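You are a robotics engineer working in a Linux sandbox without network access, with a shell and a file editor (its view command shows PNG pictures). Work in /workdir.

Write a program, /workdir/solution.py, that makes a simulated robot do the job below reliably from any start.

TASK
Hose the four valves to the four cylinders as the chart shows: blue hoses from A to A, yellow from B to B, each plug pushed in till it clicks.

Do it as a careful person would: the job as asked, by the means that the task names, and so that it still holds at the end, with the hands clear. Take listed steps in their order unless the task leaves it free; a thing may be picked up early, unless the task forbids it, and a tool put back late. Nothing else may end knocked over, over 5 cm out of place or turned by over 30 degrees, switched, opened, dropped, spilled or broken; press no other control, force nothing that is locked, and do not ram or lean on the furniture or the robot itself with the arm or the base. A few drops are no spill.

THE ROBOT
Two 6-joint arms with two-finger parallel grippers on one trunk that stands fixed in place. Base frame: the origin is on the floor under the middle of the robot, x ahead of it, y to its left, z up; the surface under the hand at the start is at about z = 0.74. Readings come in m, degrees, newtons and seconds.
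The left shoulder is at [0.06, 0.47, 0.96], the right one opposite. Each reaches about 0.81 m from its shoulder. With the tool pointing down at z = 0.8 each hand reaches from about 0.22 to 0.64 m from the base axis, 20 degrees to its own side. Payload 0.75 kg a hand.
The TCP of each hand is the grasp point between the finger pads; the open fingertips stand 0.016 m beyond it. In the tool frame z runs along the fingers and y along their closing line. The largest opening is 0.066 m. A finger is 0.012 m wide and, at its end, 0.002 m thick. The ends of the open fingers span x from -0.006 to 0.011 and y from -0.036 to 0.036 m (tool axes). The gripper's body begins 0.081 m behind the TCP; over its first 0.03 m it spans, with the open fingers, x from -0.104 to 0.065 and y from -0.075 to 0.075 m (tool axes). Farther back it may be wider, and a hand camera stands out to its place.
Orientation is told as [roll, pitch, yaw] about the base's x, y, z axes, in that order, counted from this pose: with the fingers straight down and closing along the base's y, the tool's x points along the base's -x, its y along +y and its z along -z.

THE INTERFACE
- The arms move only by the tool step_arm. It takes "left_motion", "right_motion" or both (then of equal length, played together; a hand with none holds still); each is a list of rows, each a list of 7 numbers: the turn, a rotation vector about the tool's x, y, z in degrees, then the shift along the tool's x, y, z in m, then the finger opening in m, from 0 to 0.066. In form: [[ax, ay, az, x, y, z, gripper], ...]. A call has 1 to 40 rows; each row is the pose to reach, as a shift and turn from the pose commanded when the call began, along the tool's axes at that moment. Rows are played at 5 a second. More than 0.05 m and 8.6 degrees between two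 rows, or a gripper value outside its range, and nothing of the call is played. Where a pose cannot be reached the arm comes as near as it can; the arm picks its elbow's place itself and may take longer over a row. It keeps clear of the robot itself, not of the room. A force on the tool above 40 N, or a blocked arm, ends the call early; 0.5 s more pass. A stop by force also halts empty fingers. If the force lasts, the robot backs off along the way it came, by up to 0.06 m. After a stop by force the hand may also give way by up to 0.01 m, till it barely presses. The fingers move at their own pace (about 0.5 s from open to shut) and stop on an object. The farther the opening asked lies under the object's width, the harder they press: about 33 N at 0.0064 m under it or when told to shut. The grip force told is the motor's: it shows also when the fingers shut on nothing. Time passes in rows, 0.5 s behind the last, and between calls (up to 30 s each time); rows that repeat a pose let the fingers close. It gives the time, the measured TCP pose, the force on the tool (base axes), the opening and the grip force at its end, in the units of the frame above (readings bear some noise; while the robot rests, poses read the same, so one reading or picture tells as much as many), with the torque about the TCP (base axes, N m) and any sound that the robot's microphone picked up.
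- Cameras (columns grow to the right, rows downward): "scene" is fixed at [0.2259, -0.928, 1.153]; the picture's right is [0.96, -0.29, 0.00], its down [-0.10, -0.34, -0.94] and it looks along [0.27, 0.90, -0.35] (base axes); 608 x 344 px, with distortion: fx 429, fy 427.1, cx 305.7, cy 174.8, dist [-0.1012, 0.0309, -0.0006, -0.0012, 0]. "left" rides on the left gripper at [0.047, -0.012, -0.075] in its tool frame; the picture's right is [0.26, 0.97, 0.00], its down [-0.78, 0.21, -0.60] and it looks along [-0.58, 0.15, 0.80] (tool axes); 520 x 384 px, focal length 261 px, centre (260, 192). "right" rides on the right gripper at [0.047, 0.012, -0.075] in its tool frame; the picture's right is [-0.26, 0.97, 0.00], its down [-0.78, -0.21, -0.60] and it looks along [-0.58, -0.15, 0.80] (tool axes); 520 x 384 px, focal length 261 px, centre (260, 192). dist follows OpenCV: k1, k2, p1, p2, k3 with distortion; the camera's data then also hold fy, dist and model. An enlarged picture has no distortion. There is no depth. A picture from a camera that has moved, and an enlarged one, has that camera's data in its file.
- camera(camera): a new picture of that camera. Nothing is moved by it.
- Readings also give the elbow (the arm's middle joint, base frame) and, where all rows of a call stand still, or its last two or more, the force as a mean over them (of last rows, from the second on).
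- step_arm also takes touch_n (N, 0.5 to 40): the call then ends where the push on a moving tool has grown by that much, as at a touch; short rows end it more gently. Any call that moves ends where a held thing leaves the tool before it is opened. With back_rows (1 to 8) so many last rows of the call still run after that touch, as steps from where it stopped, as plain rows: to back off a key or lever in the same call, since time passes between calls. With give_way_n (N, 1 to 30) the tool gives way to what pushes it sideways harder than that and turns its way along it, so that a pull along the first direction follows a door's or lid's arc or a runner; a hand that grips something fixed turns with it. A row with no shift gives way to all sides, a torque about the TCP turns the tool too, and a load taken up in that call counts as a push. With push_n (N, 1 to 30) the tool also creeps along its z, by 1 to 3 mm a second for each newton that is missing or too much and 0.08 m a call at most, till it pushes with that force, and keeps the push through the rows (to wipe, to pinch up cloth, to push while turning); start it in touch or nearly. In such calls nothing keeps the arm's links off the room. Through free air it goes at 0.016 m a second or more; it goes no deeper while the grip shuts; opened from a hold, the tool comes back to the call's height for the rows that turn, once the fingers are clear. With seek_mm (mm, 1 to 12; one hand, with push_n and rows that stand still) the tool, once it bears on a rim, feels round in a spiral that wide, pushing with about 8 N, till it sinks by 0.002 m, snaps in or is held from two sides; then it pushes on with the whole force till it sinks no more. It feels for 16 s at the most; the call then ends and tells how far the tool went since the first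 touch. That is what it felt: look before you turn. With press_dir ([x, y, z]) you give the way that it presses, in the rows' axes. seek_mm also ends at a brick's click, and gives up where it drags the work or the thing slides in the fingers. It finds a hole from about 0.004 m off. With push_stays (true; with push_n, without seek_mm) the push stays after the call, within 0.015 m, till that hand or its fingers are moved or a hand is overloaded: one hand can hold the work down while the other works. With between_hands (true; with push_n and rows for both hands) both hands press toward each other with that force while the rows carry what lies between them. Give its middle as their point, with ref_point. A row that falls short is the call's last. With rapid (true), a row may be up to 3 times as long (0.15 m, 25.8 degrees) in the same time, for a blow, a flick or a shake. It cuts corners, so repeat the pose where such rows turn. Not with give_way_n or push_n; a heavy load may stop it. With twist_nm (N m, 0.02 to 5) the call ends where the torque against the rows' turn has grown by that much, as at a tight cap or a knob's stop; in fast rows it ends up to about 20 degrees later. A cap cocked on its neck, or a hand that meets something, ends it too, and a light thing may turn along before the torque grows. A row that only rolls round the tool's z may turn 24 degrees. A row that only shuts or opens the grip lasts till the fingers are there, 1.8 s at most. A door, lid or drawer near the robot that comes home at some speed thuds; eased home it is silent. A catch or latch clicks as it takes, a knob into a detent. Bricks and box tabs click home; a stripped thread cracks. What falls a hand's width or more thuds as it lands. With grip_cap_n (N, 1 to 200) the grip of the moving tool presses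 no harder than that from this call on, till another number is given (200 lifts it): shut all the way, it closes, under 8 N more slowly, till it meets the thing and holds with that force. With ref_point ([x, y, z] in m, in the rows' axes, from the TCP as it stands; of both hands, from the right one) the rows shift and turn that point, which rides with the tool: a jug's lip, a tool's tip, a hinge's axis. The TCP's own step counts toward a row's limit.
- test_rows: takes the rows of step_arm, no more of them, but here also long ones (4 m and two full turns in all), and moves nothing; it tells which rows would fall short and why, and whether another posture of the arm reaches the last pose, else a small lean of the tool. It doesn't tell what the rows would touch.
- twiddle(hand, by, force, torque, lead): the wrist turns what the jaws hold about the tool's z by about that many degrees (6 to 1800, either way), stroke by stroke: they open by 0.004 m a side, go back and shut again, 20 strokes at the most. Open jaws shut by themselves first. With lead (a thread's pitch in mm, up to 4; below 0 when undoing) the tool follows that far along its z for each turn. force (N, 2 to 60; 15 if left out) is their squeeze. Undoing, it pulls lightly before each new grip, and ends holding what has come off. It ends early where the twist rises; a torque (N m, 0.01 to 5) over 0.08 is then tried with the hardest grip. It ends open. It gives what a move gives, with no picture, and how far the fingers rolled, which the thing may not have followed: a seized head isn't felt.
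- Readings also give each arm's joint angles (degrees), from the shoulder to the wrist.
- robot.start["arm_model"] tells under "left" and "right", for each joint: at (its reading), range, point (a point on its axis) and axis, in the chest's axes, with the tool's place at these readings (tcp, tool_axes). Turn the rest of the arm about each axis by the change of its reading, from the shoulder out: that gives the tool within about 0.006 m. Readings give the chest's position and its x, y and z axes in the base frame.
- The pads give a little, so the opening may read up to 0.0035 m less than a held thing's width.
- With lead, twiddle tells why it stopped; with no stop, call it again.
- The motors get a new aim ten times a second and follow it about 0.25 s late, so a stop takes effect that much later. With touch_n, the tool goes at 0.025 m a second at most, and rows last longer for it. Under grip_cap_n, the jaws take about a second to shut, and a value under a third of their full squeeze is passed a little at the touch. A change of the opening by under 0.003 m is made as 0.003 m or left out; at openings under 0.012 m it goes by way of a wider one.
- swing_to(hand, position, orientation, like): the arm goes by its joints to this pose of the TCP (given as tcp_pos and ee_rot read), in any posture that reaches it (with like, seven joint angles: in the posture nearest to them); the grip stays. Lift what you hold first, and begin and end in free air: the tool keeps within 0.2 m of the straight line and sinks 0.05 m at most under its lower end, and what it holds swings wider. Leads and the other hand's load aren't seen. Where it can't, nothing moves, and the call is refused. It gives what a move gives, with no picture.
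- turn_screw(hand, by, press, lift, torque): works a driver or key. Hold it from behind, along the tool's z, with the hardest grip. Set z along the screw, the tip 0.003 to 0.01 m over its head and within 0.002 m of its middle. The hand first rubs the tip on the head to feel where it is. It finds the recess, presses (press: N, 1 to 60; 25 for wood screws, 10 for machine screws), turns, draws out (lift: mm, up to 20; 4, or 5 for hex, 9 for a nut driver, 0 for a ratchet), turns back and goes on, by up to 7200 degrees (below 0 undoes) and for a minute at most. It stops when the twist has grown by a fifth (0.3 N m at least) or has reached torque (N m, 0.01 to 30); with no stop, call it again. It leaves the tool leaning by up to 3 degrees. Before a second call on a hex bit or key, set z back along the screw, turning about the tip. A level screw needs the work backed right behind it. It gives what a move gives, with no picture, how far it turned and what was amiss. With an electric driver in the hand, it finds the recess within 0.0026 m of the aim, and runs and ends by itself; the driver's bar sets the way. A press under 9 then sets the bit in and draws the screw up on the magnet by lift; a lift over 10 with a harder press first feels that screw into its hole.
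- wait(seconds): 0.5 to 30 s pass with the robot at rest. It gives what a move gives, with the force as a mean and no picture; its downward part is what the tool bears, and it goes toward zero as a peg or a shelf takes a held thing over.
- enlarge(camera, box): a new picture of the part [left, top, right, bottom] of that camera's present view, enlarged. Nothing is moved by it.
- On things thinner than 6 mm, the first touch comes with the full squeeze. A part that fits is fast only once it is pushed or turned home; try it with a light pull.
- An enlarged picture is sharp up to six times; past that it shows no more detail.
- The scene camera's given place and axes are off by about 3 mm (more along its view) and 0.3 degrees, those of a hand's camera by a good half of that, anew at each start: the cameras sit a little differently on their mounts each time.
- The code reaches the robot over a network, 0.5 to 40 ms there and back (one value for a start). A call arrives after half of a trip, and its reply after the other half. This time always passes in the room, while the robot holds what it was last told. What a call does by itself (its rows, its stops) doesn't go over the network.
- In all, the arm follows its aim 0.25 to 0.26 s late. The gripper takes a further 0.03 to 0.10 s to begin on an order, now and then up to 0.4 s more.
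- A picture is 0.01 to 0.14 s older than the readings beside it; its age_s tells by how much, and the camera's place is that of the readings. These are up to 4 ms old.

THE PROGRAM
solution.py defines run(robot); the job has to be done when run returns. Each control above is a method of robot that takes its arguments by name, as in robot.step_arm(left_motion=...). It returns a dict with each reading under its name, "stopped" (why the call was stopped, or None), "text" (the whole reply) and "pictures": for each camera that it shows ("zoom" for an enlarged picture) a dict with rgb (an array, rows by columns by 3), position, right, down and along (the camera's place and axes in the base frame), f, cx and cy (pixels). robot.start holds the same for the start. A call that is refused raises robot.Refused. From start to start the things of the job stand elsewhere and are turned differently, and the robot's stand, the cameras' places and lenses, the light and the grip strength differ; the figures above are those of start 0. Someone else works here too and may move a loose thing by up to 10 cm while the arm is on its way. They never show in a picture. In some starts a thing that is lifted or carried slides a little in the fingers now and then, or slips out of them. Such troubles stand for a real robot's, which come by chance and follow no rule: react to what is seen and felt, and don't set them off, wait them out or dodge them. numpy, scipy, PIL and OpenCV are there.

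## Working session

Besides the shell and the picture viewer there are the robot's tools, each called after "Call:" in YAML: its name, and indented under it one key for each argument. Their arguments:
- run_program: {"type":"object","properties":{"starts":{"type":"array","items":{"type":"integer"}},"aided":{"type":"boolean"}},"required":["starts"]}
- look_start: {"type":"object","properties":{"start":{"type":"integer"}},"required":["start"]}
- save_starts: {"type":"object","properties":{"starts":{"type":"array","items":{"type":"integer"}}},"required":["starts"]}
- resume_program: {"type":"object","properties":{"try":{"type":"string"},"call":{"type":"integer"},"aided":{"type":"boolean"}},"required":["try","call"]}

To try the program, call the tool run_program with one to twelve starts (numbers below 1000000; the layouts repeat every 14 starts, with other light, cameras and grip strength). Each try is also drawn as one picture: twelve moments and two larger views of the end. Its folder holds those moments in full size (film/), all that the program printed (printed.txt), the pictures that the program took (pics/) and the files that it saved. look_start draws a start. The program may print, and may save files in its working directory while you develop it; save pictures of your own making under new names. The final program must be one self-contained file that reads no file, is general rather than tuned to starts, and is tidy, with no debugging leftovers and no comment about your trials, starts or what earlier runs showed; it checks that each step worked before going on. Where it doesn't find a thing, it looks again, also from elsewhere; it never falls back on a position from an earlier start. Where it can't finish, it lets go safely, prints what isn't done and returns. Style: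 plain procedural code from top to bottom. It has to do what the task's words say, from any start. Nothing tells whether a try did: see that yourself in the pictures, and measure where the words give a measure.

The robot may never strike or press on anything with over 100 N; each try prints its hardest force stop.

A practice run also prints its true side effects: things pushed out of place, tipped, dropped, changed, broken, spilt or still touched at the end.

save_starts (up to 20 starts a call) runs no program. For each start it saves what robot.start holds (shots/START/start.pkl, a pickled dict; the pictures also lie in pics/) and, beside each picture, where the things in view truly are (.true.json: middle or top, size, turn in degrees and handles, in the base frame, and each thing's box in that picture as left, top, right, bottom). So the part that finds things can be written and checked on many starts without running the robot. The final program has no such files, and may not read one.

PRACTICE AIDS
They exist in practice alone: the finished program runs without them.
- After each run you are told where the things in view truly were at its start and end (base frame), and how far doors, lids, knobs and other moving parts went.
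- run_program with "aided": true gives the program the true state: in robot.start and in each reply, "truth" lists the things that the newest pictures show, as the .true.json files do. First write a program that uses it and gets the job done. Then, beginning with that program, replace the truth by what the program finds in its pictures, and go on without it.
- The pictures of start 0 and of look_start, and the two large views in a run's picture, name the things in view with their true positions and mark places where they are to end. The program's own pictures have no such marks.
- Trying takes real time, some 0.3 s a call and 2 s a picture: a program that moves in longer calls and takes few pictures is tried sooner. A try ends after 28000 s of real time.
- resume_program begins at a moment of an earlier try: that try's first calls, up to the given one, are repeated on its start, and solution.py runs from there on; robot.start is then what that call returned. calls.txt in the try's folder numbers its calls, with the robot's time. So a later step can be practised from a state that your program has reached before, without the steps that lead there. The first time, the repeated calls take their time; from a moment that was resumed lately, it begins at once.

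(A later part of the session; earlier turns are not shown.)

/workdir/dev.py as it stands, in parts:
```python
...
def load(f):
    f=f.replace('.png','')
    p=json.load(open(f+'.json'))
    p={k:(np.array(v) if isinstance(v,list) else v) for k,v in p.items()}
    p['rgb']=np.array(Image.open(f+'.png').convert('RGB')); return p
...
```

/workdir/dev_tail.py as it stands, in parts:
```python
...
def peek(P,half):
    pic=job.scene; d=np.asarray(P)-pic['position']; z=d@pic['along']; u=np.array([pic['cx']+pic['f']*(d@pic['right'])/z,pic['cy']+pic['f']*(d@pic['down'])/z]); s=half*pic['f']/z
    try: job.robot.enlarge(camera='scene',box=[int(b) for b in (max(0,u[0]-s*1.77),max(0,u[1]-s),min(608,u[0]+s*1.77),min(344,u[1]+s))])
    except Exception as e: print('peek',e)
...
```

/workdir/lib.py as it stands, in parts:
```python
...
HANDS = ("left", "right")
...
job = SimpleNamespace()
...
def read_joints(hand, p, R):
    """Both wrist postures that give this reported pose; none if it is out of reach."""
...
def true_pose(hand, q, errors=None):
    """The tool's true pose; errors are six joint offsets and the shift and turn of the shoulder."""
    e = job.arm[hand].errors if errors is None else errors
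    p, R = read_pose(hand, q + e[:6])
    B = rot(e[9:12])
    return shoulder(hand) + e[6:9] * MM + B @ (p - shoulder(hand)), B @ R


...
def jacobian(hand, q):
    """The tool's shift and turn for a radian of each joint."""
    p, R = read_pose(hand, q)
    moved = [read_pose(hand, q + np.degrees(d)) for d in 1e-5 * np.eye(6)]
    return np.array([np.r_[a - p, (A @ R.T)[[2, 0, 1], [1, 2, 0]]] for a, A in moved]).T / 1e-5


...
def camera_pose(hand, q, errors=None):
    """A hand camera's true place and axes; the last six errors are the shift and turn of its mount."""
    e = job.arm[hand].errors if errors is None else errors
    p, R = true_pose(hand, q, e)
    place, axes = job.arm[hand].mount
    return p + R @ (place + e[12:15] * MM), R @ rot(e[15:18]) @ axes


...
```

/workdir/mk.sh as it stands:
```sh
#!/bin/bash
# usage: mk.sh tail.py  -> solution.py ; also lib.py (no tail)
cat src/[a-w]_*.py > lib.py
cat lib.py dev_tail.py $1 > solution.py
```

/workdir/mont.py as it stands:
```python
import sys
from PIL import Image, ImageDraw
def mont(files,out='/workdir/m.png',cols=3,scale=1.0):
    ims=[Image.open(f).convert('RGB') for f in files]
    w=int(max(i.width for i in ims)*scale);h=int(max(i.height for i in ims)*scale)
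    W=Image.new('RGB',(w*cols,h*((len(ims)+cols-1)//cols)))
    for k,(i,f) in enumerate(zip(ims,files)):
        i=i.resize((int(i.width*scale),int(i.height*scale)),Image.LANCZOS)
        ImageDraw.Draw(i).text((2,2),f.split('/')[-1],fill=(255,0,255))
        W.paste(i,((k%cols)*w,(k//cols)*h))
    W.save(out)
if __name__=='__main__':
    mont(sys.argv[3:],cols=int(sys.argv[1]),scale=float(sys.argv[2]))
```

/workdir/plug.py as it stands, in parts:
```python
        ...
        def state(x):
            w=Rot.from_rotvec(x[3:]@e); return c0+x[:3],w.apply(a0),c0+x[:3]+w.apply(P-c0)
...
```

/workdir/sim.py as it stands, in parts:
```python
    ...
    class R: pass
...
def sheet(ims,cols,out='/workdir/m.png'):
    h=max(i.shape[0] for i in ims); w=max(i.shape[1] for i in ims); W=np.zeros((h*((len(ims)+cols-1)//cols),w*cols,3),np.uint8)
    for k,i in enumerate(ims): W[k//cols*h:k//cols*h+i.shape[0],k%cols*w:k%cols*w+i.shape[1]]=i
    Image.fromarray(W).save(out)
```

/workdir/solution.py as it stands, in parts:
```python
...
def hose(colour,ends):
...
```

Call:
run_program:
  starts: [13,2,8,6]

```text
start 13: the program ran to its end; ended at 204 s after 131 calls; force stops 0; side effects: none; picture: runs/016_start13/film.png
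truly, at the start (base frame, m): blue air hose middle [0.292, 0.245, 0.743]; blue hose plug middle [0.282, 0.143, 0.746], turned 11.0 degrees; blue hose plug middle [0.326, 0.148, 0.746], turned 45.0 degrees; blue air hose middle [0.36, 0.281, 0.743]; blue hose plug middle [0.387, 0.183, 0.746], turned 35.0 degrees; blue hose plug middle [0.426, 0.203, 0.746], turned 75.0 degrees; blue air hose middle [0.472, 0.277, 0.743]; blue hose plug middle [0.469, 0.175, 0.746], turned 17.0 degrees; blue hose plug middle [0.512, 0.183, 0.746], turned 25.0 degrees; blue air hose middle [0.614, 0.277, 0.743]; blue hose plug middle [0.567, 0.188, 0.746], turned -9.0 degrees; blue hose plug middle [0.609, 0.176, 0.746], turned -1.0 degrees; yellow air hose middle [0.315, -0.348, 0.743]; yellow hose plug middle [0.297, -0.247, 0.746], turned 2.0 degrees; yellow hose plug middle [0.341, -0.249, 0.746], turned 175.0 degrees; yellow air hose middle [0.402, -0.362, 0.743]
truly, at the end (base frame, m): blue air hose middle [0.494, 0.071, 0.813]; blue hose plug middle [0.471, -0.01, 0.81], turned 160.0 degrees; blue hose plug middle [0.403, 0.135, 0.748], turned -121.0 degrees; blue air hose middle [0.36, 0.281, 0.743]; blue hose plug middle [0.387, 0.183, 0.746], turned 35.0 degrees; blue hose plug middle [0.426, 0.203, 0.746], turned 75.0 degrees; blue air hose middle [0.472, 0.277, 0.743]; blue hose plug middle [0.469, 0.175, 0.746], turned 17.0 degrees; blue hose plug middle [0.512, 0.183, 0.746], turned 25.0 degrees; blue air hose middle [0.614, 0.277, 0.743]; blue hose plug middle [0.567, 0.188, 0.746], turned -9.0 degrees; blue hose plug middle [0.609, 0.176, 0.746], turned -1.0 degrees; yellow air hose middle [0.315, -0.348, 0.743]; yellow hose plug middle [0.297, -0.247, 0.746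], turned 2.0 degrees; yellow hose plug middle [0.341, -0.249, 0.746], turned 175.0 degrees; yellow air hose middle [0.402, -0.362, 0.743]
.1 0.1]
close 0.86 0.85 [-1.6 -0.9 -0.8] [ 0.0981 -0.9951 -0.0141]
at plug [-0.8 -0.8 -0.2]
opening 0.0114 (array([ 0.0018, -0.    ,  0.0131]), array([ 0.7315, -0.    ,  0.6818]))
hang 81.8 0.89 0.92 [ 6.3 19.9 -7.7] [ 0.035  -0.0054 -0.9994]
hang 82.8 0.95 0.76 [-2.1 -6.4 -0.2] [ 0.0582 -0.0307 -0.9978]
hang 83.9 0.94 0.69 [-0.1 -0.1 -0.1] [ 0.0487 -0.0249 -0.9985]
near 1.0 [ 0.2 -1.2  0.3] [ 0.0328 -0.0241 -0.9992]
at plug [-0.6 -0.5  2.1]
opening 0.0 (array([ 0.0054, -0.    ,  0.0135]), array([ 0.7407, -0.    ,  0.6718]))
left [ 57.  45.  77. -57.  34.  85.]
look left 0.88 [-2.2 -1.   0.5] [ 0.4 -0.6 -0.4] hole 1.0 [-1.1 -0.2  1.3]
off (0, 0) miss [ 0.6  0.1 -0.4] tip [-0.   0.3 -3.1]
off (1.2, 0) miss [-0.8  0.   0.1] tip [ 0.9 -0.2 -3.7]
off (-1.2, 0) miss [ 0.2  0.1 -0.3] tip [-0.6 -0.1 -2.9]
off (0, 1.2) miss [-0.1  0.  -0.3] tip [-0.7 -0.1 -3.1]
off (0, -1.2) miss [-0.3  0.1 -0.3] tip [ 1.6 -3.4 -1.1] wig [ 0.6 -3.4 -1. ]
off (0, 0) miss [0.1 0.4 0.1] tip [ 0.3 -0.4 -3. ]
4 [ 0.4 -0.1 -5.7] [ 0.1 -0.4 -0.4] [-1.  0. 10.] None
8 [ 0.3 -0.4 -6.3] [ 0.2 -0.4 -0.5] [-4.  3. 13.] None
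12 [ 0.3 -0.2 -6.6] [ 0.2 -0.4 -0.4] [-1.  1. 14.] None
16 [ 0.5  0.  -6.9] [ 0.2 -0.4 -0.4] [ 4. -4. 19.] None
20 [ 0.5  0.2 -7.1] [ 0.4 -0.4 -0.6] [ 2. -1. 22.] None
24 [ 0.4  0.8 -7.5] [ 0.4 -0.3 -0.5] [ 0. -0. 23.] None
28 [ 0.5  0.7 -7.7] [ 0.3 -0.4 -0.5] [ 9. -6. 28.] None
32 [ 0.2  0.8 -8.4] [ 0.3 -0.3 -0.7] [ 5. -3. 30.] None
look left 0.68 [-0.8 -0.1  0.4] [-2.9 -0.3  3. ] hole 0.28 [-32.6   7.4  12.5]
right [ 67.  41.  84. -63.  39.  99.]
look right 0.18 [ 3.9 -1.3 -2.7] [ 0.2  0.5 -0.2] hole 1.0 [-0.9 -0.1  0.9]
off (0, 0) miss [0.9 0.6 1.3] tip [-0.8  0.3 -5.9]
off (1.2, 0) miss [ 0.1 -0.1  0.5] tip [ 0.4  0.7 -7. ]
off (-1.2, 0) miss [-0.5  0.6  0.1] tip [ -3.4  -0.1 -10. ]
off (0, 1.2) miss [-0.3  0.3  0. ] tip [ 0.6  4.4 -3.3]
off (0, -1.2) miss [0.3 0.4 0.2] tip [-0.4 -2.2 -7.5]
off (0, 0) miss [-0.1 -0.5 -0.4] tip [-0.1  0.7 -5.7]
4 [ -2.8  -2.1 -16. ] [-0.6  0.6  0.2] [2. 2. 3.] None
8 [ -4.1  -3.5 -19.7] [-0.7  0.8 -0.1] [2. 3. 5.] None
12 [ -4.   -3.4 -19.8] [-0.7  0.7  0. ] [4. 3. 9.] None
16 [ -4.8  -2.6 -21.3] [-0.8  1.   0.5] [ 4.  3. 12.] None
20 [ -4.7  -2.5 -21.4] [-0.8  0.9  0.6] [ 6.  5. 16.] None
24 [ -4.7  -2.5 -21.5] [-0.8  0.8  0.6] [ 3.  2. 17.] None
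28 [ -4.7  -2.3 -21.6] [-0.6  0.8  0.4] [ 6.  5. 22.] None
32 [ -4.7  -2.3 -21.7] [-0.8  0.7  0.6] [ 7.  7. 26.] None
look right 0.31 [0.8 2.8 3. ] [ 0.6  0.2 -0.7] hole 0.56 [17.8  3.3 -6.2]

start 2: the program ran to its end; ended at 216 s after 136 calls; force stops 0; side effects: none; picture: runs/016_start2/film.png
truly, at the start (base frame, m): blue air hose middle [0.359, 0.317, 0.743]; blue hose plug middle [0.315, 0.225, 0.746], turned -6.0 degrees; blue hose plug middle [0.358, 0.215, 0.746], turned 1.0 degrees; blue air hose middle [0.433, 0.326, 0.743]; blue hose plug middle [0.401, 0.229, 0.746], turned 1.0 degrees; blue hose plug middle [0.445, 0.225, 0.746], turned 8.0 degrees; blue air hose middle [0.518, 0.315, 0.743]; blue hose plug middle [0.48, 0.221, 0.746], turned -3.0 degrees; blue hose plug middle [0.524, 0.214, 0.746], turned 5.0 degrees; blue air hose middle [0.621, 0.317, 0.743]; blue hose plug middle [0.583, 0.222, 0.746], turned -3.0 degrees; blue hose plug middle [0.626, 0.215, 0.746], turned 5.0 degrees; yellow air hose middle [0.346, -0.345, 0.743]; yellow hose plug middle [0.313, -0.249, 0.746], turned 10.0 degrees; yellow hose plug middle [0.357, -0.244, 0.746], turned -176.0 degrees; yellow air hose middle [0.425, -0.332, 0.743]
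truly, at the end (base frame, m): blue air hose middle [0.483, 0.118, 0.803]; blue hose plug middle [0.471, 0.04, 0.806], turned 168.0 degrees; blue hose plug middle [0.369, 0.171, 0.747], turned -111.0 degrees; blue air hose middle [0.433, 0.326, 0.743]; blue hose plug middle [0.401, 0.229, 0.746], turned 1.0 degrees; blue hose plug middle [0.445, 0.225, 0.746], turned 8.0 degrees; blue air hose middle [0.518, 0.315, 0.743]; blue hose plug middle [0.48, 0.221, 0.746], turned -3.0 degrees; blue hose plug middle [0.524, 0.214, 0.746], turned 5.0 degrees; blue air hose middle [0.621, 0.317, 0.743]; blue hose plug middle [0.583, 0.222, 0.746], turned -3.0 degrees; blue hose plug middle [0.626, 0.215, 0.746], turned 5.0 degrees; yellow air hose middle [0.346, -0.345, 0.743]; yellow hose plug middle [0.313, -0.249, 0.746], turned 10.0 degrees; yellow hose plug middle [0.357, -0.244, 0.746], turned -176.0 degrees; yellow air hose middle [0.425, -0.332, 0.743]
  calibrated [ 4.25 -2.57  0.5   0.    0.04 -1.  ] [0.1 0.6 0.2 0.2 0.2 0.2 0.2 0.3 0.9 0.4 0.4 0.4 0.5 0.4]
close 0.86 0.77 [-1.1 -1.8 -1.1] [-0.2425 -0.9701 -0.0133]
at plug [-0.  -0.2 -0.7]
opening 0.0116 (array([ 0.0026, -0.    ,  0.0131]), array([ 0.7333, -0.    ,  0.6799]))
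hang 82.1 0.86 0.93 [-1.3 -2.7 -8.1] [ 0.0178 -0.0694 -0.9974]
hang 83.2 0.91 0.89 [1.9 6.4 0.5] [ 0.0341 -0.0438 -0.9985]
hang 84.3 0.95 0.89 [0.4 1.2 0.1] [ 0.0354 -0.0426 -0.9985]
near 0.97 [0.5 0.8 0.2] [ 0.033  -0.0385 -0.9987]
at plug [-1.2  0.2  0.3]
opening 0.0 (array([ 0.0039, -0.    ,  0.0123]), array([ 0.742 , -0.    ,  0.6704]))
left [ 56.  41.  85. -65.  38.  92.]
look left 0.96 [0.7 0.4 1.1] [ 0.6 -0.3 -0.7] hole 1.0 [-0.2 -0.3  1.1]
off (0, 0) miss [0.3 0.1 0.2] tip [ 0.6 -0.  -3.1]
off (1.2, 0) miss [-0.5  0.5  0. ] tip [ 2.5 -0.9 -1.3] wig [ 2.3 -0.9 -1.8]
off (-1.2, 0) miss [-0.  -0.   0.6] tip [-0.8 -0.6 -1.2] wig [ 0.8 -0.4 -3.3]
off (0, 1.2) miss [ 0.3 -0.7  0.9] tip [ 0.3  0.  -2.6]
off (0, -1.2) miss [ 0.1  0.1 -0.5] tip [ 0.4 -2.5 -1.3] wig [ 0.7 -3.6 -1.2]
off (0, 0) miss [ 1.   0.6 -0.1] tip [-0.1 -0.1 -3. ]
4 [-0.   0.  -5.7] [ 0.1 -0.3 -0.5] [-2.  1. 10.] None
8 [ 0.   0.3 -6.3] [ 0.2 -0.2 -0.6] [-0.  0. 13.] None
12 [ 0.1  0.3 -7.1] [ 0.4 -0.  -0.7] [-3.  3. 14.] None
16 [ 0.1  0.3 -7.5] [ 0.2 -0.1 -0.8] [-3.  2. 21.] None
20 [  0.3   0.6 -10.6] [-0.1  0.1 -0.8] [ 7. -5. 20.] snap
look left 0.71 [-0.5 -0.1  0.3] [-2.  -0.1  2.1] hole 0.58 [-51.2   5.2  21. ]
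right [ 50.  48.  73.  56.  35. -86.]
look right 0.19 [ 6.3 -1.4 -7.2] [ 0.5  0.7 -0.6] hole 1.0 [-0.4 -0.3  1.3]
off (0, 0) miss [ 0.1  0.5 -0.5] tip [-0.8 -1.2 -5.7]
off (1.2, 0) miss [0.8 2.  0.4] tip [ 0.7 -0.6 -5.1]
off (-1.2, 0) miss [-0.5  1.  -2.6] tip [-0.7 -1.1 -2.9]
off (0, 1.2) miss [-0.4  1.2 -1.8] tip [ 1.7  0.3 -1.2] wig [-0.7 -0.9 -5. ]
off (0, -1.2) miss [ 0.7 -1.3 -0.2] tip [-0.8 -0.4 -7.6]
off (0, 0) miss [ 0.5  0.5 -0.7] tip [ 0.6 -0.9 -5.2]
4 [ -3.6   2.2 -16.1] [ 0.4  0.8 -0.4] [ 2. -1.  5.] None
8 [ -3.7   2.5 -16.3] [ 0.7  0.7 -0.4] [-3.  2.  7.] None
12 [ -3.7   2.4 -16.2] [ 0.9  0.6 -0.3] [-3.  5. 11.] None
16 [ -3.7   2.5 -16.3] [ 1.1  0.6 -0.6] [-1.  2. 13.] None
20 [ -3.5   2.5 -16.4] [ 1.1  0.4 -0.6] [ 8. -7. 16.] None
24 [ -3.6   2.6 -16.5] [ 1.4  0.4 -0.8] [ 4. -1. 18.] None
28 [ -3.5   2.6 -16.5] [ 1.4  0.4 -0.7] [ 6. -4. 24.] None
32 [ -3.4   2.1 -16.8] [ 1.3  0.4 -0.8] [ 7. -6. 27.] None
look right 0.34 [ 7.   0.3 -5.5] [ 2.3  1.1 -2.9] hole 0.17 [-1.7 -0.5 -1.4]

start 8: the program ran to its end; ended at 233 s after 148 calls; force stops 0; side effects: none; picture: runs/016_start8/film.png
truly, at the start (base frame, m): blue air hose middle [0.348, 0.274, 0.743]; blue hose plug middle [0.294, 0.188, 0.746], turned -13.0 degrees; blue hose plug middle [0.336, 0.173, 0.746], turned -5.0 degrees; blue air hose middle [0.433, 0.291, 0.743]; blue hose plug middle [0.396, 0.194, 0.746], turned 0.0 degrees; blue hose plug middle [0.439, 0.192, 0.746], turned -11.0 degrees; blue air hose middle [0.496, 0.287, 0.744]; blue hose plug middle [0.476, 0.196, 0.746], turned 2.0 degrees; blue hose plug middle [0.522, 0.18, 0.746], turned 7.0 degrees; blue air hose middle [0.573, 0.263, 0.743]; blue hose plug middle [0.591, 0.163, 0.746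], turned 27.0 degrees; blue hose plug middle [0.631, 0.18, 0.746], turned 36.0 degrees; yellow air hose middle [0.328, -0.411, 0.743]; yellow hose plug middle [0.297, -0.313, 0.746], turned 10.0 degrees; yellow hose plug middle [0.341, -0.309, 0.746], turned -177.0 degrees; yellow air hose middle [0.408, -0.387, 0.743]
truly, at the end (base frame, m): blue air hose middle [0.485, -0.044, 0.797]; blue hose plug middle [0.472, -0.01, 0.806], turned 100.0 degrees; blue hose plug middle [0.447, 0.06, 0.756], turned 158.0 degrees; blue air hose middle [0.433, 0.291, 0.743]; blue hose plug middle [0.396, 0.194, 0.746], turned 0.0 degrees; blue hose plug middle [0.439, 0.192, 0.746], turned -11.0 degrees; blue air hose middle [0.496, 0.287, 0.744]; blue hose plug middle [0.476, 0.196, 0.746], turned 2.0 degrees; blue hose plug middle [0.522, 0.18, 0.746], turned 7.0 degrees; blue air hose middle [0.573, 0.263, 0.743]; blue hose plug middle [0.591, 0.163, 0.746], turned 27.0 degrees; blue hose plug middle [0.631, 0.18, 0.746], turned 36.0 degrees; yellow air hose middle [0.328, -0.411, 0.743]; yellow hose plug middle [0.297, -0.313, 0.746], turned 10.0 degrees; yellow hose plug middle [0.341, -0.309, 0.746], turned -177.0 degrees; yellow air hose middle [0.408, -0.387, 0.743]
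0.03  -0.02  -0.2 ] [0.4 0.3 0.3 0.1 0.2 0.3 0.1 0.2 0.5 0.4 0.1 0.6 0.5 0.5]
close 0.85 0.85 [-1.4 -1.3 -1. ] [-0.3362 -0.9415 -0.023 ]
at plug [-0.2 -0.   1. ]
opening 0.0114 (array([ 0.0015, -0.    ,  0.0145]), array([0.727 , 0.    , 0.6867]))
hang 85.4 0.9 0.91 [ 1.6  0.5 -9.6] [ 0.024  -0.0623 -0.9978]
hang 86.5 0.92 0.99 [0.3 4.3 0.6] [ 0.0302 -0.0425 -0.9986]
hang 87.7 0.94 1.0 [-0.1 -0.1 -0. ] [ 0.0296 -0.043  -0.9986]
near 1.0 [0.5 1.2 0.2] [ 0.0288 -0.0437 -0.9986]
at plug [-1.2 -0.5  1.1]
opening 0.0 (array([ 0.0044, -0.    ,  0.0132]), array([ 0.7511, -0.    ,  0.6602]))
left [ 40.  46.  75.  57.  38. -83.]
look left 0.89 [ 1.3 -0.2  0.7] [ 0.4 -0.  -0.4] hole 1.0 [ 0.4 -0.8 -0.8]
off (0, 0) miss [ 1.6 -1.3  0.7] tip [ 1.2  0.3 -1.6] wig [ 1.9  0.3 -2.3]
off (1.2, 0) miss [ 1.4 -1.8 -0.9] tip [ 1.1  0.1 -2.4]
off (-1.2, 0) miss [0.9 1.8 1.3] tip [-1.3  0.2 -2.1]
off (0, 1.2) miss [-1.2  2.2  0.6] tip [0.1 3.1 0.1] wig [ 1.9  0.9 -0. ]
off (0, -1.2) miss [-1.4 -0.1 -0.4] tip [1.9 0.6 0.2] wig [ 0.2 -0.1 -1.1]
off (0, 0) miss [ 0.5 -0.   1.7] tip [ 1.  -0.1 -2.4]
4 [ 1.3  0.1 -4.2] [-0.1 -0.2 -0.1] [ 1.  1. 12.] None
8 [ 0.9  0.2 -4.8] [-0.2 -0.2 -0.2] [-5. -6. 13.] None
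12 [ 0.9  0.3 -5.5] [-0.2 -0.3 -0.1] [ 0.  4. 17.] None
16 [ 0.8  0.1 -5.9] [-0.2 -0.4 -0. ] [ 0. -0. 20.] None
20 [ 0.3 -0.  -8. ] [-0.3 -0.2  0. ] [ 2.  3. 22.] None
24 [ -1.1   0.  -11.2] [-0.5  0.1  0.3] [ 2.  3. 23.] snap
look left 0.73 [-0.9  0.2 -0.3] [-0.   0.7  0. ] hole 0.33 [-9.9 44.7 18.7]
right [ 45.  42.  83.  62.  40. -96.]
look right 0.13 [-0.6 -0.5 -1.7] [-0.2  0.4  0.2] hole 1.0 [-1.1 -0.3  0.7]
off (0, 0) miss [ 0.1 -0.7 -0.7] tip [ 3.5 -1.7 -2.3]
off (1.2, 0) miss [ 0.2  0.8 -0.5] tip [ 2.7 -1.  -4.6]
off (-1.2, 0) miss [ 1.3 -0.8  1.7] tip [ 0.1  2.6 -4.7]
off (0, 1.2) miss [ 0.7 -1.  -0.8] tip [-0.2  2.2 -6.4]
off (0, -1.2) miss [-0.2 -0.9 -0. ] tip [-0.8 -1.5 -5.7]
off (0, 0) miss [ 0.   0.7 -1. ] tip [ 1.1 -2.3 -3.6]
4 [ -2.1   1.  -15.4] [ 0.4  0.9 -0.1] [ 1. -3.  3.] None
8 [ -1.8   0.9 -15.7] [ 0.6  0.7 -0.4] [-0.  1.  6.] None
12 [ -1.6   0.7 -15.8] [ 0.5  0.7 -0.4] [ 4. -5. 10.] None
16 [ -1.6   0.7 -15.9] [ 0.6  0.7 -0.6] [-1.  0. 16.] None
20 [ -1.9   0.9 -16.1] [ 0.8  0.7 -0.7] [-0.  1. 17.] None
24 [ -1.6   0.  -17.3] [ 0.6  0.6 -0.9] [ 2. -3. 18.] None
28 [ -1.6  -0.2 -17.5] [ 0.4  0.6 -0.9] [ 3. -2. 23.] None
32 [ -1.6  -0.1 -17.5] [ 0.6  0.6 -1.1] [ 5. -3. 27.] None
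look right 0.31 [ 5.1  0.4 -1.3] [ 0.1  1.1 -0.1] hole 0.5 [ -0.3  57.4 -20.3]

start 6: the program ran to its end; ended at 244 s after 154 calls; force stops 0; side effects: none; picture: runs/016_start6/film.png
truly, at the start (base frame, m): blue air hose middle [0.288, 0.324, 0.743]; blue hose plug middle [0.284, 0.222, 0.746], turned 25.0 degrees; blue hose plug middle [0.327, 0.23, 0.746], turned 24.0 degrees; blue air hose middle [0.45, 0.349, 0.744]; blue hose plug middle [0.389, 0.286, 0.746], turned 162.0 degrees; blue hose plug middle [0.434, 0.231, 0.746], turned 166.0 degrees; blue air hose middle [0.474, 0.344, 0.744]; blue hose plug middle [0.485, 0.242, 0.747], turned -29.0 degrees; blue hose plug middle [0.526, 0.258, 0.746], turned 18.0 degrees; blue air hose middle [0.651, 0.317, 0.743]; blue hose plug middle [0.624, 0.219, 0.746], turned 3.0 degrees; blue hose plug middle [0.668, 0.216, 0.746], turned 11.0 degrees; yellow air hose middle [0.382, -0.393, 0.744]; yellow hose plug middle [0.36, -0.291, 0.746], turned -1.0 degrees; yellow hose plug middle [0.398, -0.297, 0.747], turned -59.0 degrees; yellow air hose middle [0.402, -0.313, 0.743]
truly, at the end (base frame, m): blue air hose middle [0.502, 0.03, 0.793]; blue hose plug middle [0.472, 0.039, 0.806], turned 103.0 degrees; blue hose plug middle [0.426, 0.112, 0.758], turned 173.0 degrees; blue air hose middle [0.45, 0.349, 0.744]; blue hose plug middle [0.389, 0.286, 0.746], turned 162.0 degrees; blue hose plug middle [0.434, 0.231, 0.746], turned 166.0 degrees; blue air hose middle [0.474, 0.344, 0.744]; blue hose plug middle [0.485, 0.242, 0.747], turned -29.0 degrees; blue hose plug middle [0.526, 0.258, 0.746], turned 18.0 degrees; blue air hose middle [0.651, 0.317, 0.743]; blue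 hose plug middle [0.624, 0.219, 0.746], turned 3.0 degrees; blue hose plug middle [0.668, 0.216, 0.746], turned 11.0 degrees; yellow air hose middle [0.382, -0.393, 0.744]; yellow hose plug middle [0.36, -0.291, 0.746], turned -1.0 degrees; yellow hose plug middle [0.398, -0.297, 0.747], turned -59.0 degrees; yellow air hose middle [0.402, -0.313, 0.743]
0.2 0.1 0.2 0.2 0.4 0.3 0.1 0.2 0.2 0.1 0.2]
close 0.87 0.82 [-0.7 -1.4 -1.1] [ 0.181  -0.9834 -0.0165]
at plug [ 1.3 -0.9 -1.8]
opening 0.0114 (array([0.0026, 0.    , 0.0117]), array([ 0.7288, -0.    ,  0.6847]))
hang 85.5 0.9 0.88 [ 6.8 21.4 -7.1] [ 0.0175 -0.0137 -0.9998]
hang 86.6 0.97 0.73 [-2.8 -7.  -0. ] [ 0.0397 -0.0211 -0.999 ]
hang 87.7 0.94 0.72 [ 0.  -0.5 -0.1] [ 0.035  -0.0205 -0.9992]
near 0.96 [-0.5 -1.2  0.3] [ 0.0395 -0.0263 -0.9989]
at plug [-0.6 -1.1 -0.4]
opening 0.0 (array([0.0031, 0.    , 0.0121]), array([ 0.7337, -0.    ,  0.6795]))
left [ 36.  41.  85.  65.  37. -96.]
look left 0.93 [-1.5 -0.4  0.4] [ 0.3 -0.3 -0.3] hole 1.0 [0.1 0.3 0.4]
off (0, 0) miss [0.7 0.9 0.9] tip [ 0.2 -0.1 -2.6]
off (1.2, 0) miss [ 0.2 -2.3 -3. ] tip [ 3.9  2.  -0.3] wig [ 1.6  0.  -1.9]
off (-1.2, 0) miss [-0.6 -0.2  0.7] tip [ 1.5  1.4 -0.9] wig [ 1.7  0.4 -3. ]
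off (0, 1.2) miss [ 1.4 -0.8 -1.7] tip [ 1.  -0.3 -2. ] wig [ 1.1 -0.2 -2.5]
off (0, -1.2) miss [-0.4 -0.6 -1.4] tip [ 1.9 -0.8 -0.4] wig [ 0.8 -1.6 -1.1]
off (0, 0) miss [0.7 1.6 1. ] tip [ 1.  -0.2 -3.2]
4 [ 1.2 -0.1 -5.6] [ 0.3 -0.4 -0.3] [-1. -1. 11.] None
8 [ 1.  -0.2 -6. ] [ 0.1 -0.3 -0. ] [-2. -2. 14.] None
12 [ 0.8  0.1 -6.7] [-0.  -0.2  0.2] [-4. -3. 17.] None
16 [ 0.8  0.1 -7.1] [ 0.1 -0.1  0.2] [-1. -1. 20.] None
20 [ 1.1  0.1 -7.6] [ 0.2 -0.1  0. ] [-4. -4. 22.] None
24 [  0.6   0.  -11.5] [0.1 0.3 0.2] [ 1.  1. 23.] snap
look left 0.68 [-0.5 -0.2 -0.3] [ 0.2  0.3 -0.2] hole 0.25 [-1.3  2.4 -0.5]
right [ 66.  46.  75. -56.  35.  84.]
look right 0.13 [0.1 0.1 0.8] [ 0.5 -0.5 -0.6] hole 1.0 [-1.   0.   1.4]
off (0, 0) miss [-0.6  0.7  2.1] tip [ 1.5  2.3 -2.3]
off (1.2, 0) miss [-2.  -0.6 -0.7] tip [ 2.3  1.4 -2.4]
off (-1.2, 0) miss [-0.2  2.   1.5] tip [-2.4  0.4 -8. ]
off (0, 1.2) miss [ 0.1 -0.3  1.7] tip [ 0.4  0.8 -7.1]
off (0, -1.2) miss [-0.7 -1.3 -2.7] tip [3.5 1.8 1. ] wig [3.2 0.8 0.3]
off (0, 0) miss [-0.3  1.8  0.8] tip [-1.4  0.9 -4.7]
4 [ -4.9  -4.2 -16.9] [-0.6  0.9 -0.3] [-4. -3.  4.] None
8 [ -6.2  -4.9 -18.5] [-1.   1.3 -0.2] [-5. -3.  7.] None
12 [ -6.2  -5.  -18.5] [-1.3  1.2 -0.3] [-6. -3. 12.] None
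16 [ -6.1  -5.  -18.8] [-1.2  1.  -0.3] [-1.  1. 17.] None
20 [ -6.   -5.1 -18.6] [-1.3  1.1 -0. ] [-3. -0. 19.] None
24 [ -6.3  -5.3 -18.9] [-1.2  1.2 -0.3] [ 3.  4. 21.] None
28 [ -6.2  -5.3 -19. ] [-1.3  1.1 -0. ] [-1.  1. 26.] None
32 [ -6.4  -5.6 -19.2] [-1.3  1.1 -0.2] [-3. -1. 29.] None
look right 0.21 [-1.6  3.8  3.8] [ 0.9  0.  -1. ] hole 0.14 [-0.2 -1.3 -0.9]
```

```bash
cd /workdir && ls runs/016_start2/film runs/016_start2/pics | tr '\n' ' '; grep -n "" runs/016_start2/calls.txt | sed -n 40,62p | cut -c1-160; cat > t.py <<'E'
from sim import *
N=pickle.load(open('runs/016_start2/notes.pkl','rb')); vars(job).update(pickle.load(open('runs/016_start2/state.pkl','rb')))
np.set_printoptions(precision=3)
for k,t,a,S,heard in N:
    if 76<t<97 and k=='play':
        print(t,list(a[0]),[(true_pose(h,S[h][0])[0],S[h][3]) for h in HANDS],heard)
E
python3 t.py
```

```text
runs/016_start2/film: 00_0s.png 01_24s.png 02_36s.png 03_56s.png 04_72s.png 05_96s.png 06_109s.png 07_128s.png 08_144s.png 09_172s.png 10_193s.png 11_216s.png  runs/016_start2/pics: 000_left.json 000_left.png 000_right.json 000_right.png 000_scene.json 000_scene.png 004_left.json 004_left.png 007_left.json 007_left.png 009_left.json 009_left.png 011_left.json 011_left.png 014_left.json 014_left.png 016_left.json 016_left.png 019_left.json 019_left.png 023_right.json 023_right.png 025_right.json 025_right.png 028_right.json 028_right.png 030_right.json 030_right.png 033_right.json 033_right.png 035_right.json 035_right.png 038_right.json 038_right.png 042_left.json 042_left.png 045_zoom.json 045_zoom.png 054_zoom.json 054_zoom.png 056_zoom.json 056_zoom.png 058_zoom.json 058_zoom.png 062_zoom.json 062_zoom.png 071_zoom.json 071_zoom.png 108_zoom.json 108_zoom.png 116_zoom.json 116_zoom.png 159_zoom.json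 159_zoom.png 40:40 71.6 s step_arm
41:41 79.6 s step_arm
42:42 82.1 s wait
43:43 82.1 s enlarge
44:44 83.2 s wait
45:45 83.2 s enlarge
46:46 84.3 s wait
47:47 84.3 s enlarge
48:48 86.6 s step_arm
49:49 87.9 s step_arm
50:50 87.9 s enlarge
51:51 89.5 s step_arm
52:52 90.9 s step_arm
53:53 96.4 s step_arm
54:54 99.2 s step_arm
55:55 100.5 s step_arm
56:56 102.3 s step_arm
57:57 102.3 s enlarge
58:58 103.8 s step_arm
59:59 105.1 s step_arm
60:60 106.2 s step_arm
61:61 107.6 s step_arm
62:62 108.9 s step_arm
79.6 ['left', 'right'] [(array([0.345, 0.038, 1.254]), 0.0116), (array([0.266, 0.015, 0.935]), 0.066)] None
86.6 ['right'] [(array([0.345, 0.037, 1.255]), 0.0116), (array([0.305, 0.06 , 0.935]), 0.066)] None
87.9 ['right'] [(array([0.345, 0.037, 1.255]), 0.0116), (array([0.305, 0.06 , 0.933]), 0.066)] None
89.5 ['right'] [(array([0.345, 0.037, 1.255]), 0.0116), (array([0.326, 0.082, 0.934]), 0.0281)] None
90.9 ['right'] [(array([0.345, 0.037, 1.256]), 0.0116), (array([0.326, 0.082, 0.933]), 0.0)] None
96.4 ['left'] [(array([0.238, 0.21 , 1.007]), 0.0116), (array([0.327, 0.083, 0.934]), 0.0)] None
```

View /workdir/runs/016_start2/film.png

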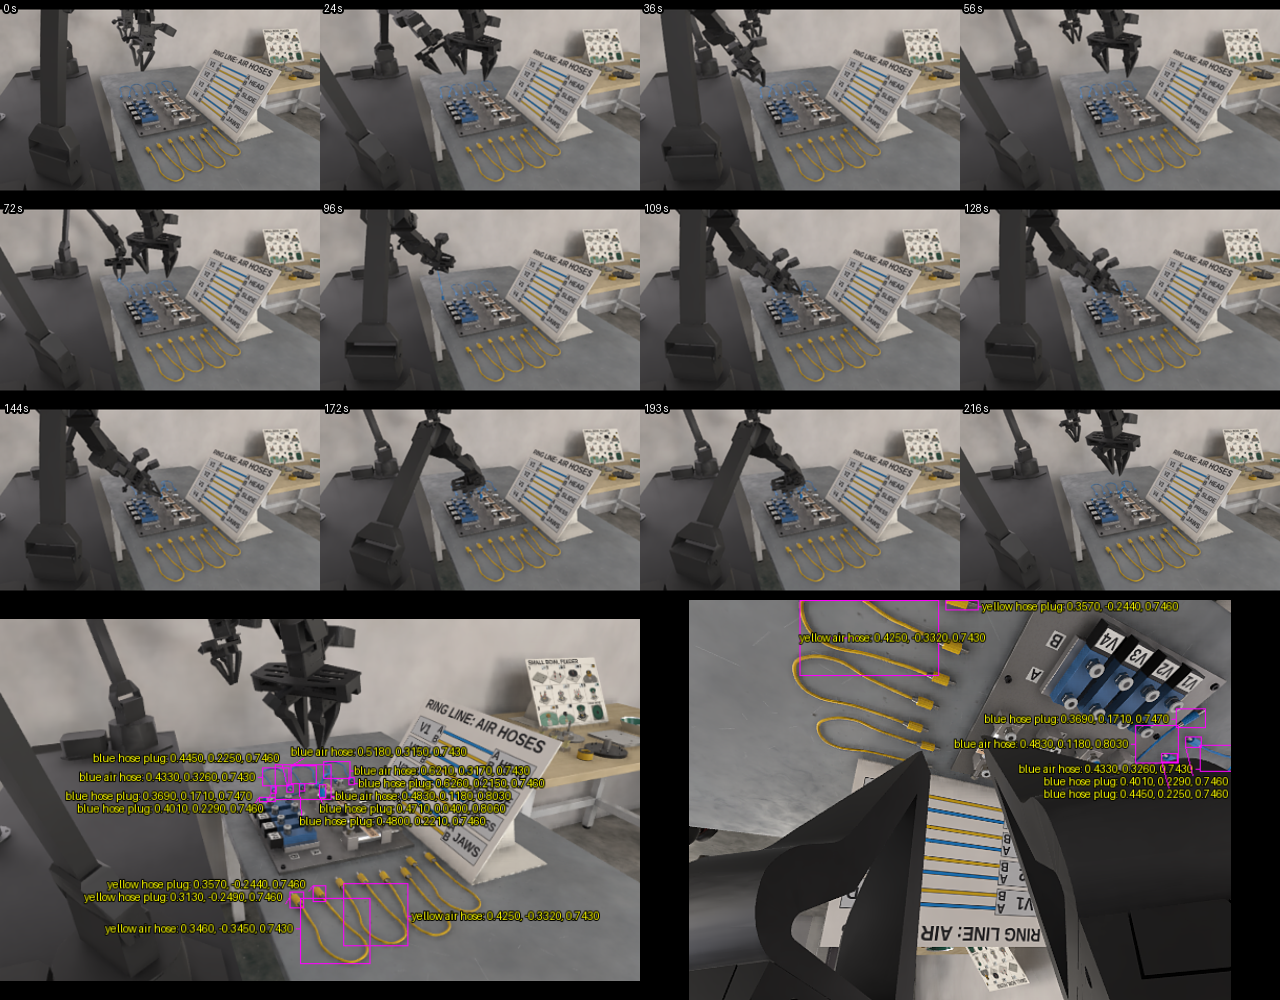

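```bash
cd /workdir && cp tail.py tail_ins.py && cat > tail.py <<'E'
def run(robot):
    robot.camera(camera='right')
    r=robot.camera(camera='scene'); job.robot=robot; job.scene=r['pictures']['scene']
    peek([0.33,0.07,1.05],0.2)
E
./mk.sh tail.py
```

```text
(no output)
```

Call:
resume_program:
  try: "016_start2"
  call: 51

```text
start 2: the program ran to its end; ended at 90 s after 3 calls; force stops 0; side effects: rig blue pluga is still touched; rig blue hose is still touched; picture: runs/017_start2/film.png
truly, at the start (base frame, m): blue air hose middle [0.359, 0.317, 0.743]; blue hose plug middle [0.315, 0.225, 0.746], turned -6.0 degrees; blue hose plug middle [0.358, 0.215, 0.746], turned 1.0 degrees; blue air hose middle [0.433, 0.326, 0.743]; blue hose plug middle [0.401, 0.229, 0.746], turned 1.0 degrees; blue hose plug middle [0.445, 0.225, 0.746], turned 8.0 degrees; blue air hose middle [0.518, 0.315, 0.743]; blue hose plug middle [0.48, 0.221, 0.746], turned -3.0 degrees; blue hose plug middle [0.524, 0.214, 0.746], turned 5.0 degrees; blue air hose middle [0.621, 0.317, 0.743]; blue hose plug middle [0.583, 0.222, 0.746], turned -3.0 degrees; blue hose plug middle [0.626, 0.215, 0.746], turned 5.0 degrees; yellow air hose middle [0.346, -0.345, 0.743]; yellow hose plug middle [0.313, -0.249, 0.746], turned 10.0 degrees; yellow hose plug middle [0.357, -0.244, 0.746], turned -176.0 degrees; yellow air hose middle [0.425, -0.332, 0.743]
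truly, at the end (base frame, m): blue air hose middle [0.328, 0.087, 1.102]; blue hose plug middle [0.35, 0.028, 1.25], turned 108.0 degrees; blue hose plug middle [0.343, 0.094, 0.922], turned 87.0 degrees; blue air hose middle [0.433, 0.326, 0.743]; blue hose plug middle [0.401, 0.229, 0.746], turned 1.0 degrees; blue hose plug middle [0.445, 0.225, 0.746], turned 8.0 degrees; blue air hose middle [0.518, 0.315, 0.743]; blue hose plug middle [0.48, 0.221, 0.746], turned -3.0 degrees; blue hose plug middle [0.524, 0.214, 0.746], turned 5.0 degrees; blue air hose middle [0.621, 0.317, 0.743]; blue hose plug middle [0.583, 0.222, 0.746], turned -3.0 degrees; blue hose plug middle [0.626, 0.215, 0.746], turned 5.0 degrees; yellow air hose middle [0.346, -0.345, 0.743]; yellow hose plug middle [0.313, -0.249, 0.746], turned 10.0 degrees; yellow hose plug middle [0.357, -0.244, 0.746], turned -176.0 degrees; yellow air hose middle [0.425, -0.332, 0.743]
```

```bash
cd /workdir && ls runs/017_start2/pics | tail; python3 mont.py 2 1.4 $(ls runs/017_start2/pics/*_right.png | tail -1) $(ls runs/017_start2/pics/*_zoom.png | tail -1)
```

```text
065_right.json
065_right.png
066_scene.json
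066_scene.png
067_zoom.json
067_zoom.png
```

View /workdir/m.png

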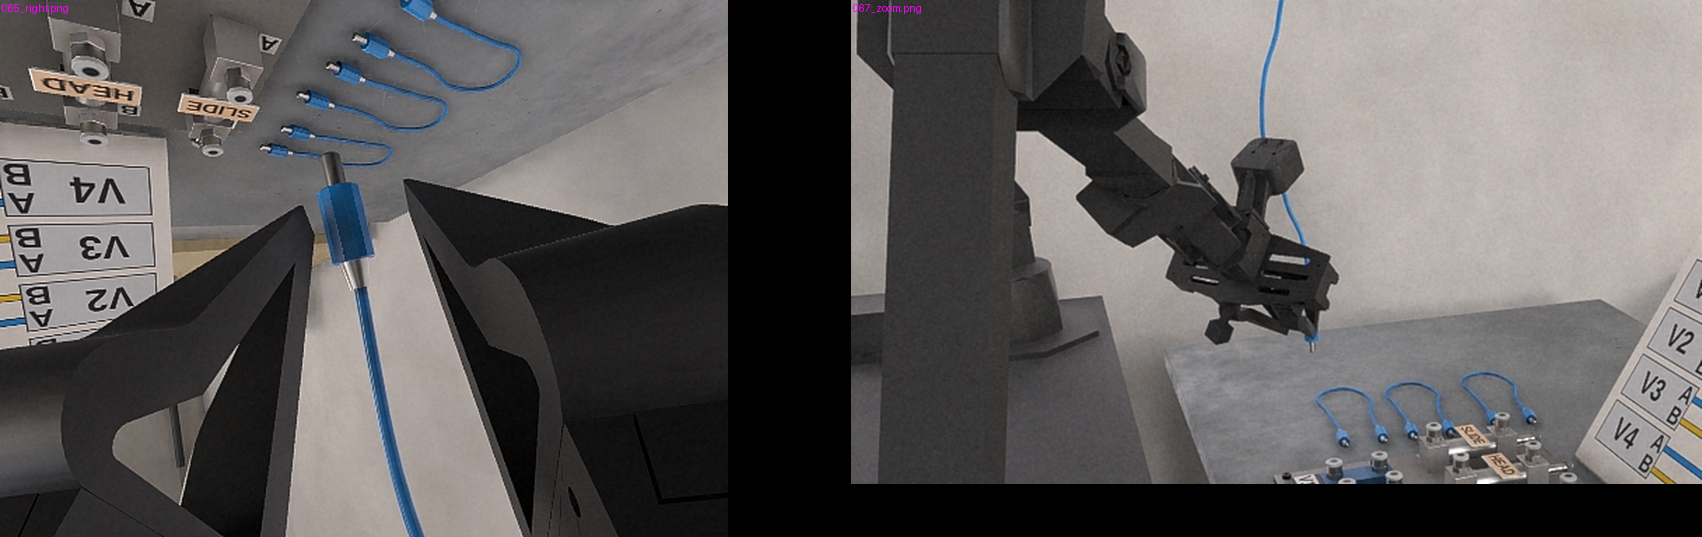

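```bash
cd /workdir
cat > t.py <<'E'
from sim import *
np.set_printoptions(precision=2)
for s in (13,2,8,6):
    N=pickle.load(open(f'runs/016_start{s}/notes.pkl','rb')); vars(job).update(pickle.load(open(f'runs/016_start{s}/state.pkl','rb')))
    for h in HANDS:
        X=[];Y=[];Q=[]
        for k,t,a,S,heard in N:
            if k=='play' and h in a[0]:
                q,f,m=S[h][:3]; X.append(np.radians(a[0][h]-q)); Y.append(-jacobian(h,q).T@np.r_[f,m]); Q.append(jacobian(h,q)[2])
        X,Y,Q=map(np.array,(X,Y,Q)); out=[]
        for j in range(6):
            A=np.c_[Y[:,j],Q[:,j],np.ones(len(X))]; c,*_=np.linalg.lstsq(A,X[:,j],rcond=None); out.append((1/c[0],np.degrees(c[1]),np.degrees(c[2]),np.degrees(np.std(A@c-X[:,j]))))
        print(s,h,'K,sag,off,rms',*np.array(out).T)
    for h in HANDS:
        M=np.array([a[1] for k,t,a,S,_ in N if k=='settle' and a[0]==h]); E=np.array([a[2] for k,t,a,S,_ in N if k=='settle' and a[0]==h]); print('   settle',h,len(M),M.std(0),E.std(0),E.mean(0))
for k,t,a,S,_ in N:
    if k=='settle' and a[0]=='left': print(t,a[1],a[2])
E
python3 t.py
```

```text
13 left K,sag,off,rms [ 986.74  231.79  283.6    71.79 3309.1    16.84] [0.   1.75 0.91 3.25 2.76 0.  ] [ 0.08  0.03 -0.18  0.06  0.08 -0.04] [0.23 0.4  0.29 0.51 0.25 0.33]
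13 right K,sag,off,rms [  650.77   258.63   263.86    82.34 -1447.63    23.5 ] [ 0.   -0.12  3.29  5.77  0.86  0.  ] [ 0.04 -1.05  0.66  0.22 -0.05 -0.04] [0.25 0.43 0.21 0.44 0.21 0.32]
   settle left 12 [0.6  0.38 0.94] [0.06 0.11 0.18 0.35 0.11 0.37] [-0.02 -0.03 -0.01 -0.07 -0.    0.07]
   settle right 15 [0.6  0.71 1.08] [0.07 0.11 0.18 0.45 0.22 0.35] [-0.   -0.   -0.01  0.02  0.   -0.01]
2 left K,sag,off,rms [   607.92    253.52    292.69     97.98 -23646.07     19.8 ] [0.   0.87 0.13 2.07 1.6  0.  ] [ 0.04 -0.42 -0.39 -0.06 -0.08  0.06] [0.22 0.46 0.23 0.44 0.29 0.38]
2 right K,sag,off,rms [  801.9    237.17   253.99    70.41 -2436.78    55.62] [0.   1.   2.61 1.67 1.71 0.  ] [-0.14 -0.43  0.46  0.11  0.03  0.07] [0.19 0.41 0.23 0.38 0.25 0.34]
   settle left 12 [0.56 0.46 0.64] [0.09 0.11 0.15 0.36 0.19 0.36] [ 0.   -0.01 -0.01  0.   -0.    0.05]
   settle right 20 [1.05 0.55 1.54] [0.06 0.15 0.18 0.37 0.22 0.32] [ 0.   -0.01  0.   -0.03  0.01  0.02]
8 left K,sag,off,rms [1849.21  230.45  320.73   81.63  744.63   25.35] [0.   1.58 0.32 4.26 1.65 0.  ] [-0.02 -0.11 -0.3  -0.1  -0.07 -0.04] [0.23 0.37 0.3  0.4  0.19 0.3 ]
8 right K,sag,off,rms [ 704.86  224.89  271.62   60.18 3836.02   30.03] [0.   0.8  3.67 2.49 0.77 0.  ] [ 0.07 -0.52  0.68  0.02  0.04  0.1 ] [0.26 0.38 0.24 0.4  0.23 0.34]
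   settle left 22 [1.07 1.16 1.28] [0.16 0.16 0.27 0.29 0.22 0.29] [-0.01 -0.01  0.02  0.03 -0.   -0.04]
   settle right 22 [0.93 0.94 1.48] [0.09 0.14 0.3  0.39 0.33 0.4 ] [-0.   -0.02  0.03  0.03 -0.02 -0.05]
6 left K,sag,off,rms [ 542.48  244.49  318.34   77.46 3156.07   64.43] [0.   1.18 0.64 3.1  1.28 0.  ] [ 0.12 -0.2  -0.35 -0.21 -0.02  0.13] [0.26 0.4  0.4  0.42 0.28 0.41]
6 right K,sag,off,rms [  461.53   253.51   263.43    71.36 36021.04    15.69] [ 0.    1.31  0.17  3.72 -1.46  0.  ] [ 0.05 -0.16 -0.47  0.11 -0.06 -0.04] [0.27 0.45 0.33 0.39 0.36 0.33]
   settle left 24 [1.38 1.09 1.46] [0.14 0.19 0.34 0.44 0.24 0.37] [ 0.01 -0.03  0.03  0.06 -0.01 -0.03]
   settle right 24 [1.16 1.38 2.13] [0.13 0.17 0.35 0.49 0.28 0.5 ] [-0.   -0.    0.   -0.02 -0.03  0.02]
67.6 [ 1.5  -0.87  0.88] [ 0.05 -0.06 -0.11  0.41  0.06 -0.15]
69.0 [-0.66 -0.8   0.98] [ 0.11 -0.18  0.03 -0.25  0.08  0.26]
70.3 [-1.54  0.43 -0.11] [ 0.26 -0.17  0.35  0.67 -0.18 -0.11]
109.8 [ 1.33  2.12 -0.04] [-0.21 -0.14  0.3   0.28 -0.24 -0.38]
111.3 [-2.14  0.31 -2.22] [ 0.12  0.06  0.13 -0.59  0.09  0.6 ]
112.9 [ 1.38 -2.11  2.13] [-0.07  0.19 -0.45  0.87  0.33 -0.74]
114.3 [-2.25  0.23 -1.25] [ 0.19 -0.18  0.52  0.07 -0.33  0.1 ]
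115.9 [1.45 0.39 0.91] [-0.08  0.01 -0.36 -0.81  0.11  0.39]
117.2 [ 0.95 -0.53  0.95] [ 0.01 -0.03  0.    0.48 -0.22  0.25]
121.1 [-1.35  2.47 -0.14] [-0.22 -0.25  0.46 -0.07  0.39 -0.61]
122.6 [ 1.79 -1.48 -0.3 ] [ 0.12  0.27 -0.47 -0.21 -0.34  0.3 ]
124.0 [-2.22 -0.59 -2.99] [ 0.1   0.26  0.22  0.66  0.1  -0.32]
130.0 [0.82 0.55 2.18] [-0.04 -0.28  0.03 -0.33 -0.08  0.11]
131.3 [-1.38  0.46  0.82] [-0.   -0.27  0.45  0.47  0.03 -0.26]
132.8 [-0.28  0.57  0.73] [-0.08 -0.15  0.21  0.33  0.1  -0.49]
139.1 [ 0.97 -0.95 -0.8 ] [ 0.13  0.2  -0.28 -0.23 -0.33  0.18]
140.6 [1.46 0.6  0.99] [-0.24  0.11 -0.41 -0.33  0.53  0.34]
141.9 [-0.62 -1.47 -1.71] [ 0.26  0.2  -0.13 -0.23 -0.35  0.33]
148.0 [ 0.94 -0.16  0.34] [-0.07  0.09 -0.16  0.18  0.07 -0.21]
149.3 [-0.07  0.82 -1.76] [-0.08  0.17  0.   -0.06  0.1   0.25]
150.9 [-0.67  0.31 -1.44] [ 0.09  0.03  0.08 -0.4  -0.18 -0.22]
156.9 [ 0.55 -0.27  3.27] [-0.03 -0.32  0.03  0.11  0.05  0.26]
158.2 [-1.98  1.87 -0.59] [-0.05 -0.35  0.88  0.77 -0.19 -0.73]
159.8 [ 1.66 -0.39  0.99] [-0.1   0.15 -0.49 -0.33  0.27  0.25]
```

```bash
cd /workdir && cat > t.py <<'E'
from sim import *
import json,glob
def load(run,name):
    vars(job).update(pickle.load(open(f'runs/{run}/state.pkl','rb')))
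    j=json.load(open(f'runs/{run}/pics/{name}.json')); h=name.split('_')[1]
    shot={k:np.array(v) if isinstance(v,list) else v for k,v in j.items()}; shot['rgb']=np.array(Image.open(f'runs/{run}/pics/{name}.png').convert('RGB'))
    place,axes=job.arm[h].mount; R=np.c_[shot['right'],shot['down'],shot['along']]@axes.T
    q=read_joints(h,shot['position']-R@place,R)[0]
    return SimpleNamespace(rgb=shot['rgb'],f=shot['f'],centre=np.array([shot['cx'],shot['cy']]),q=q,camera=camera_pose(h,q))
if __name__=='__main__':
    ims=[]
    for n in ('004_left','023_right','011_left','030_right','042_left','035_right'):
        pic=load('016_start2',n); ims.append(pic.rgb)
    sheet(ims,3)
E
cp t.py ld.py; python3 t.py
```

```text
(no output)
```

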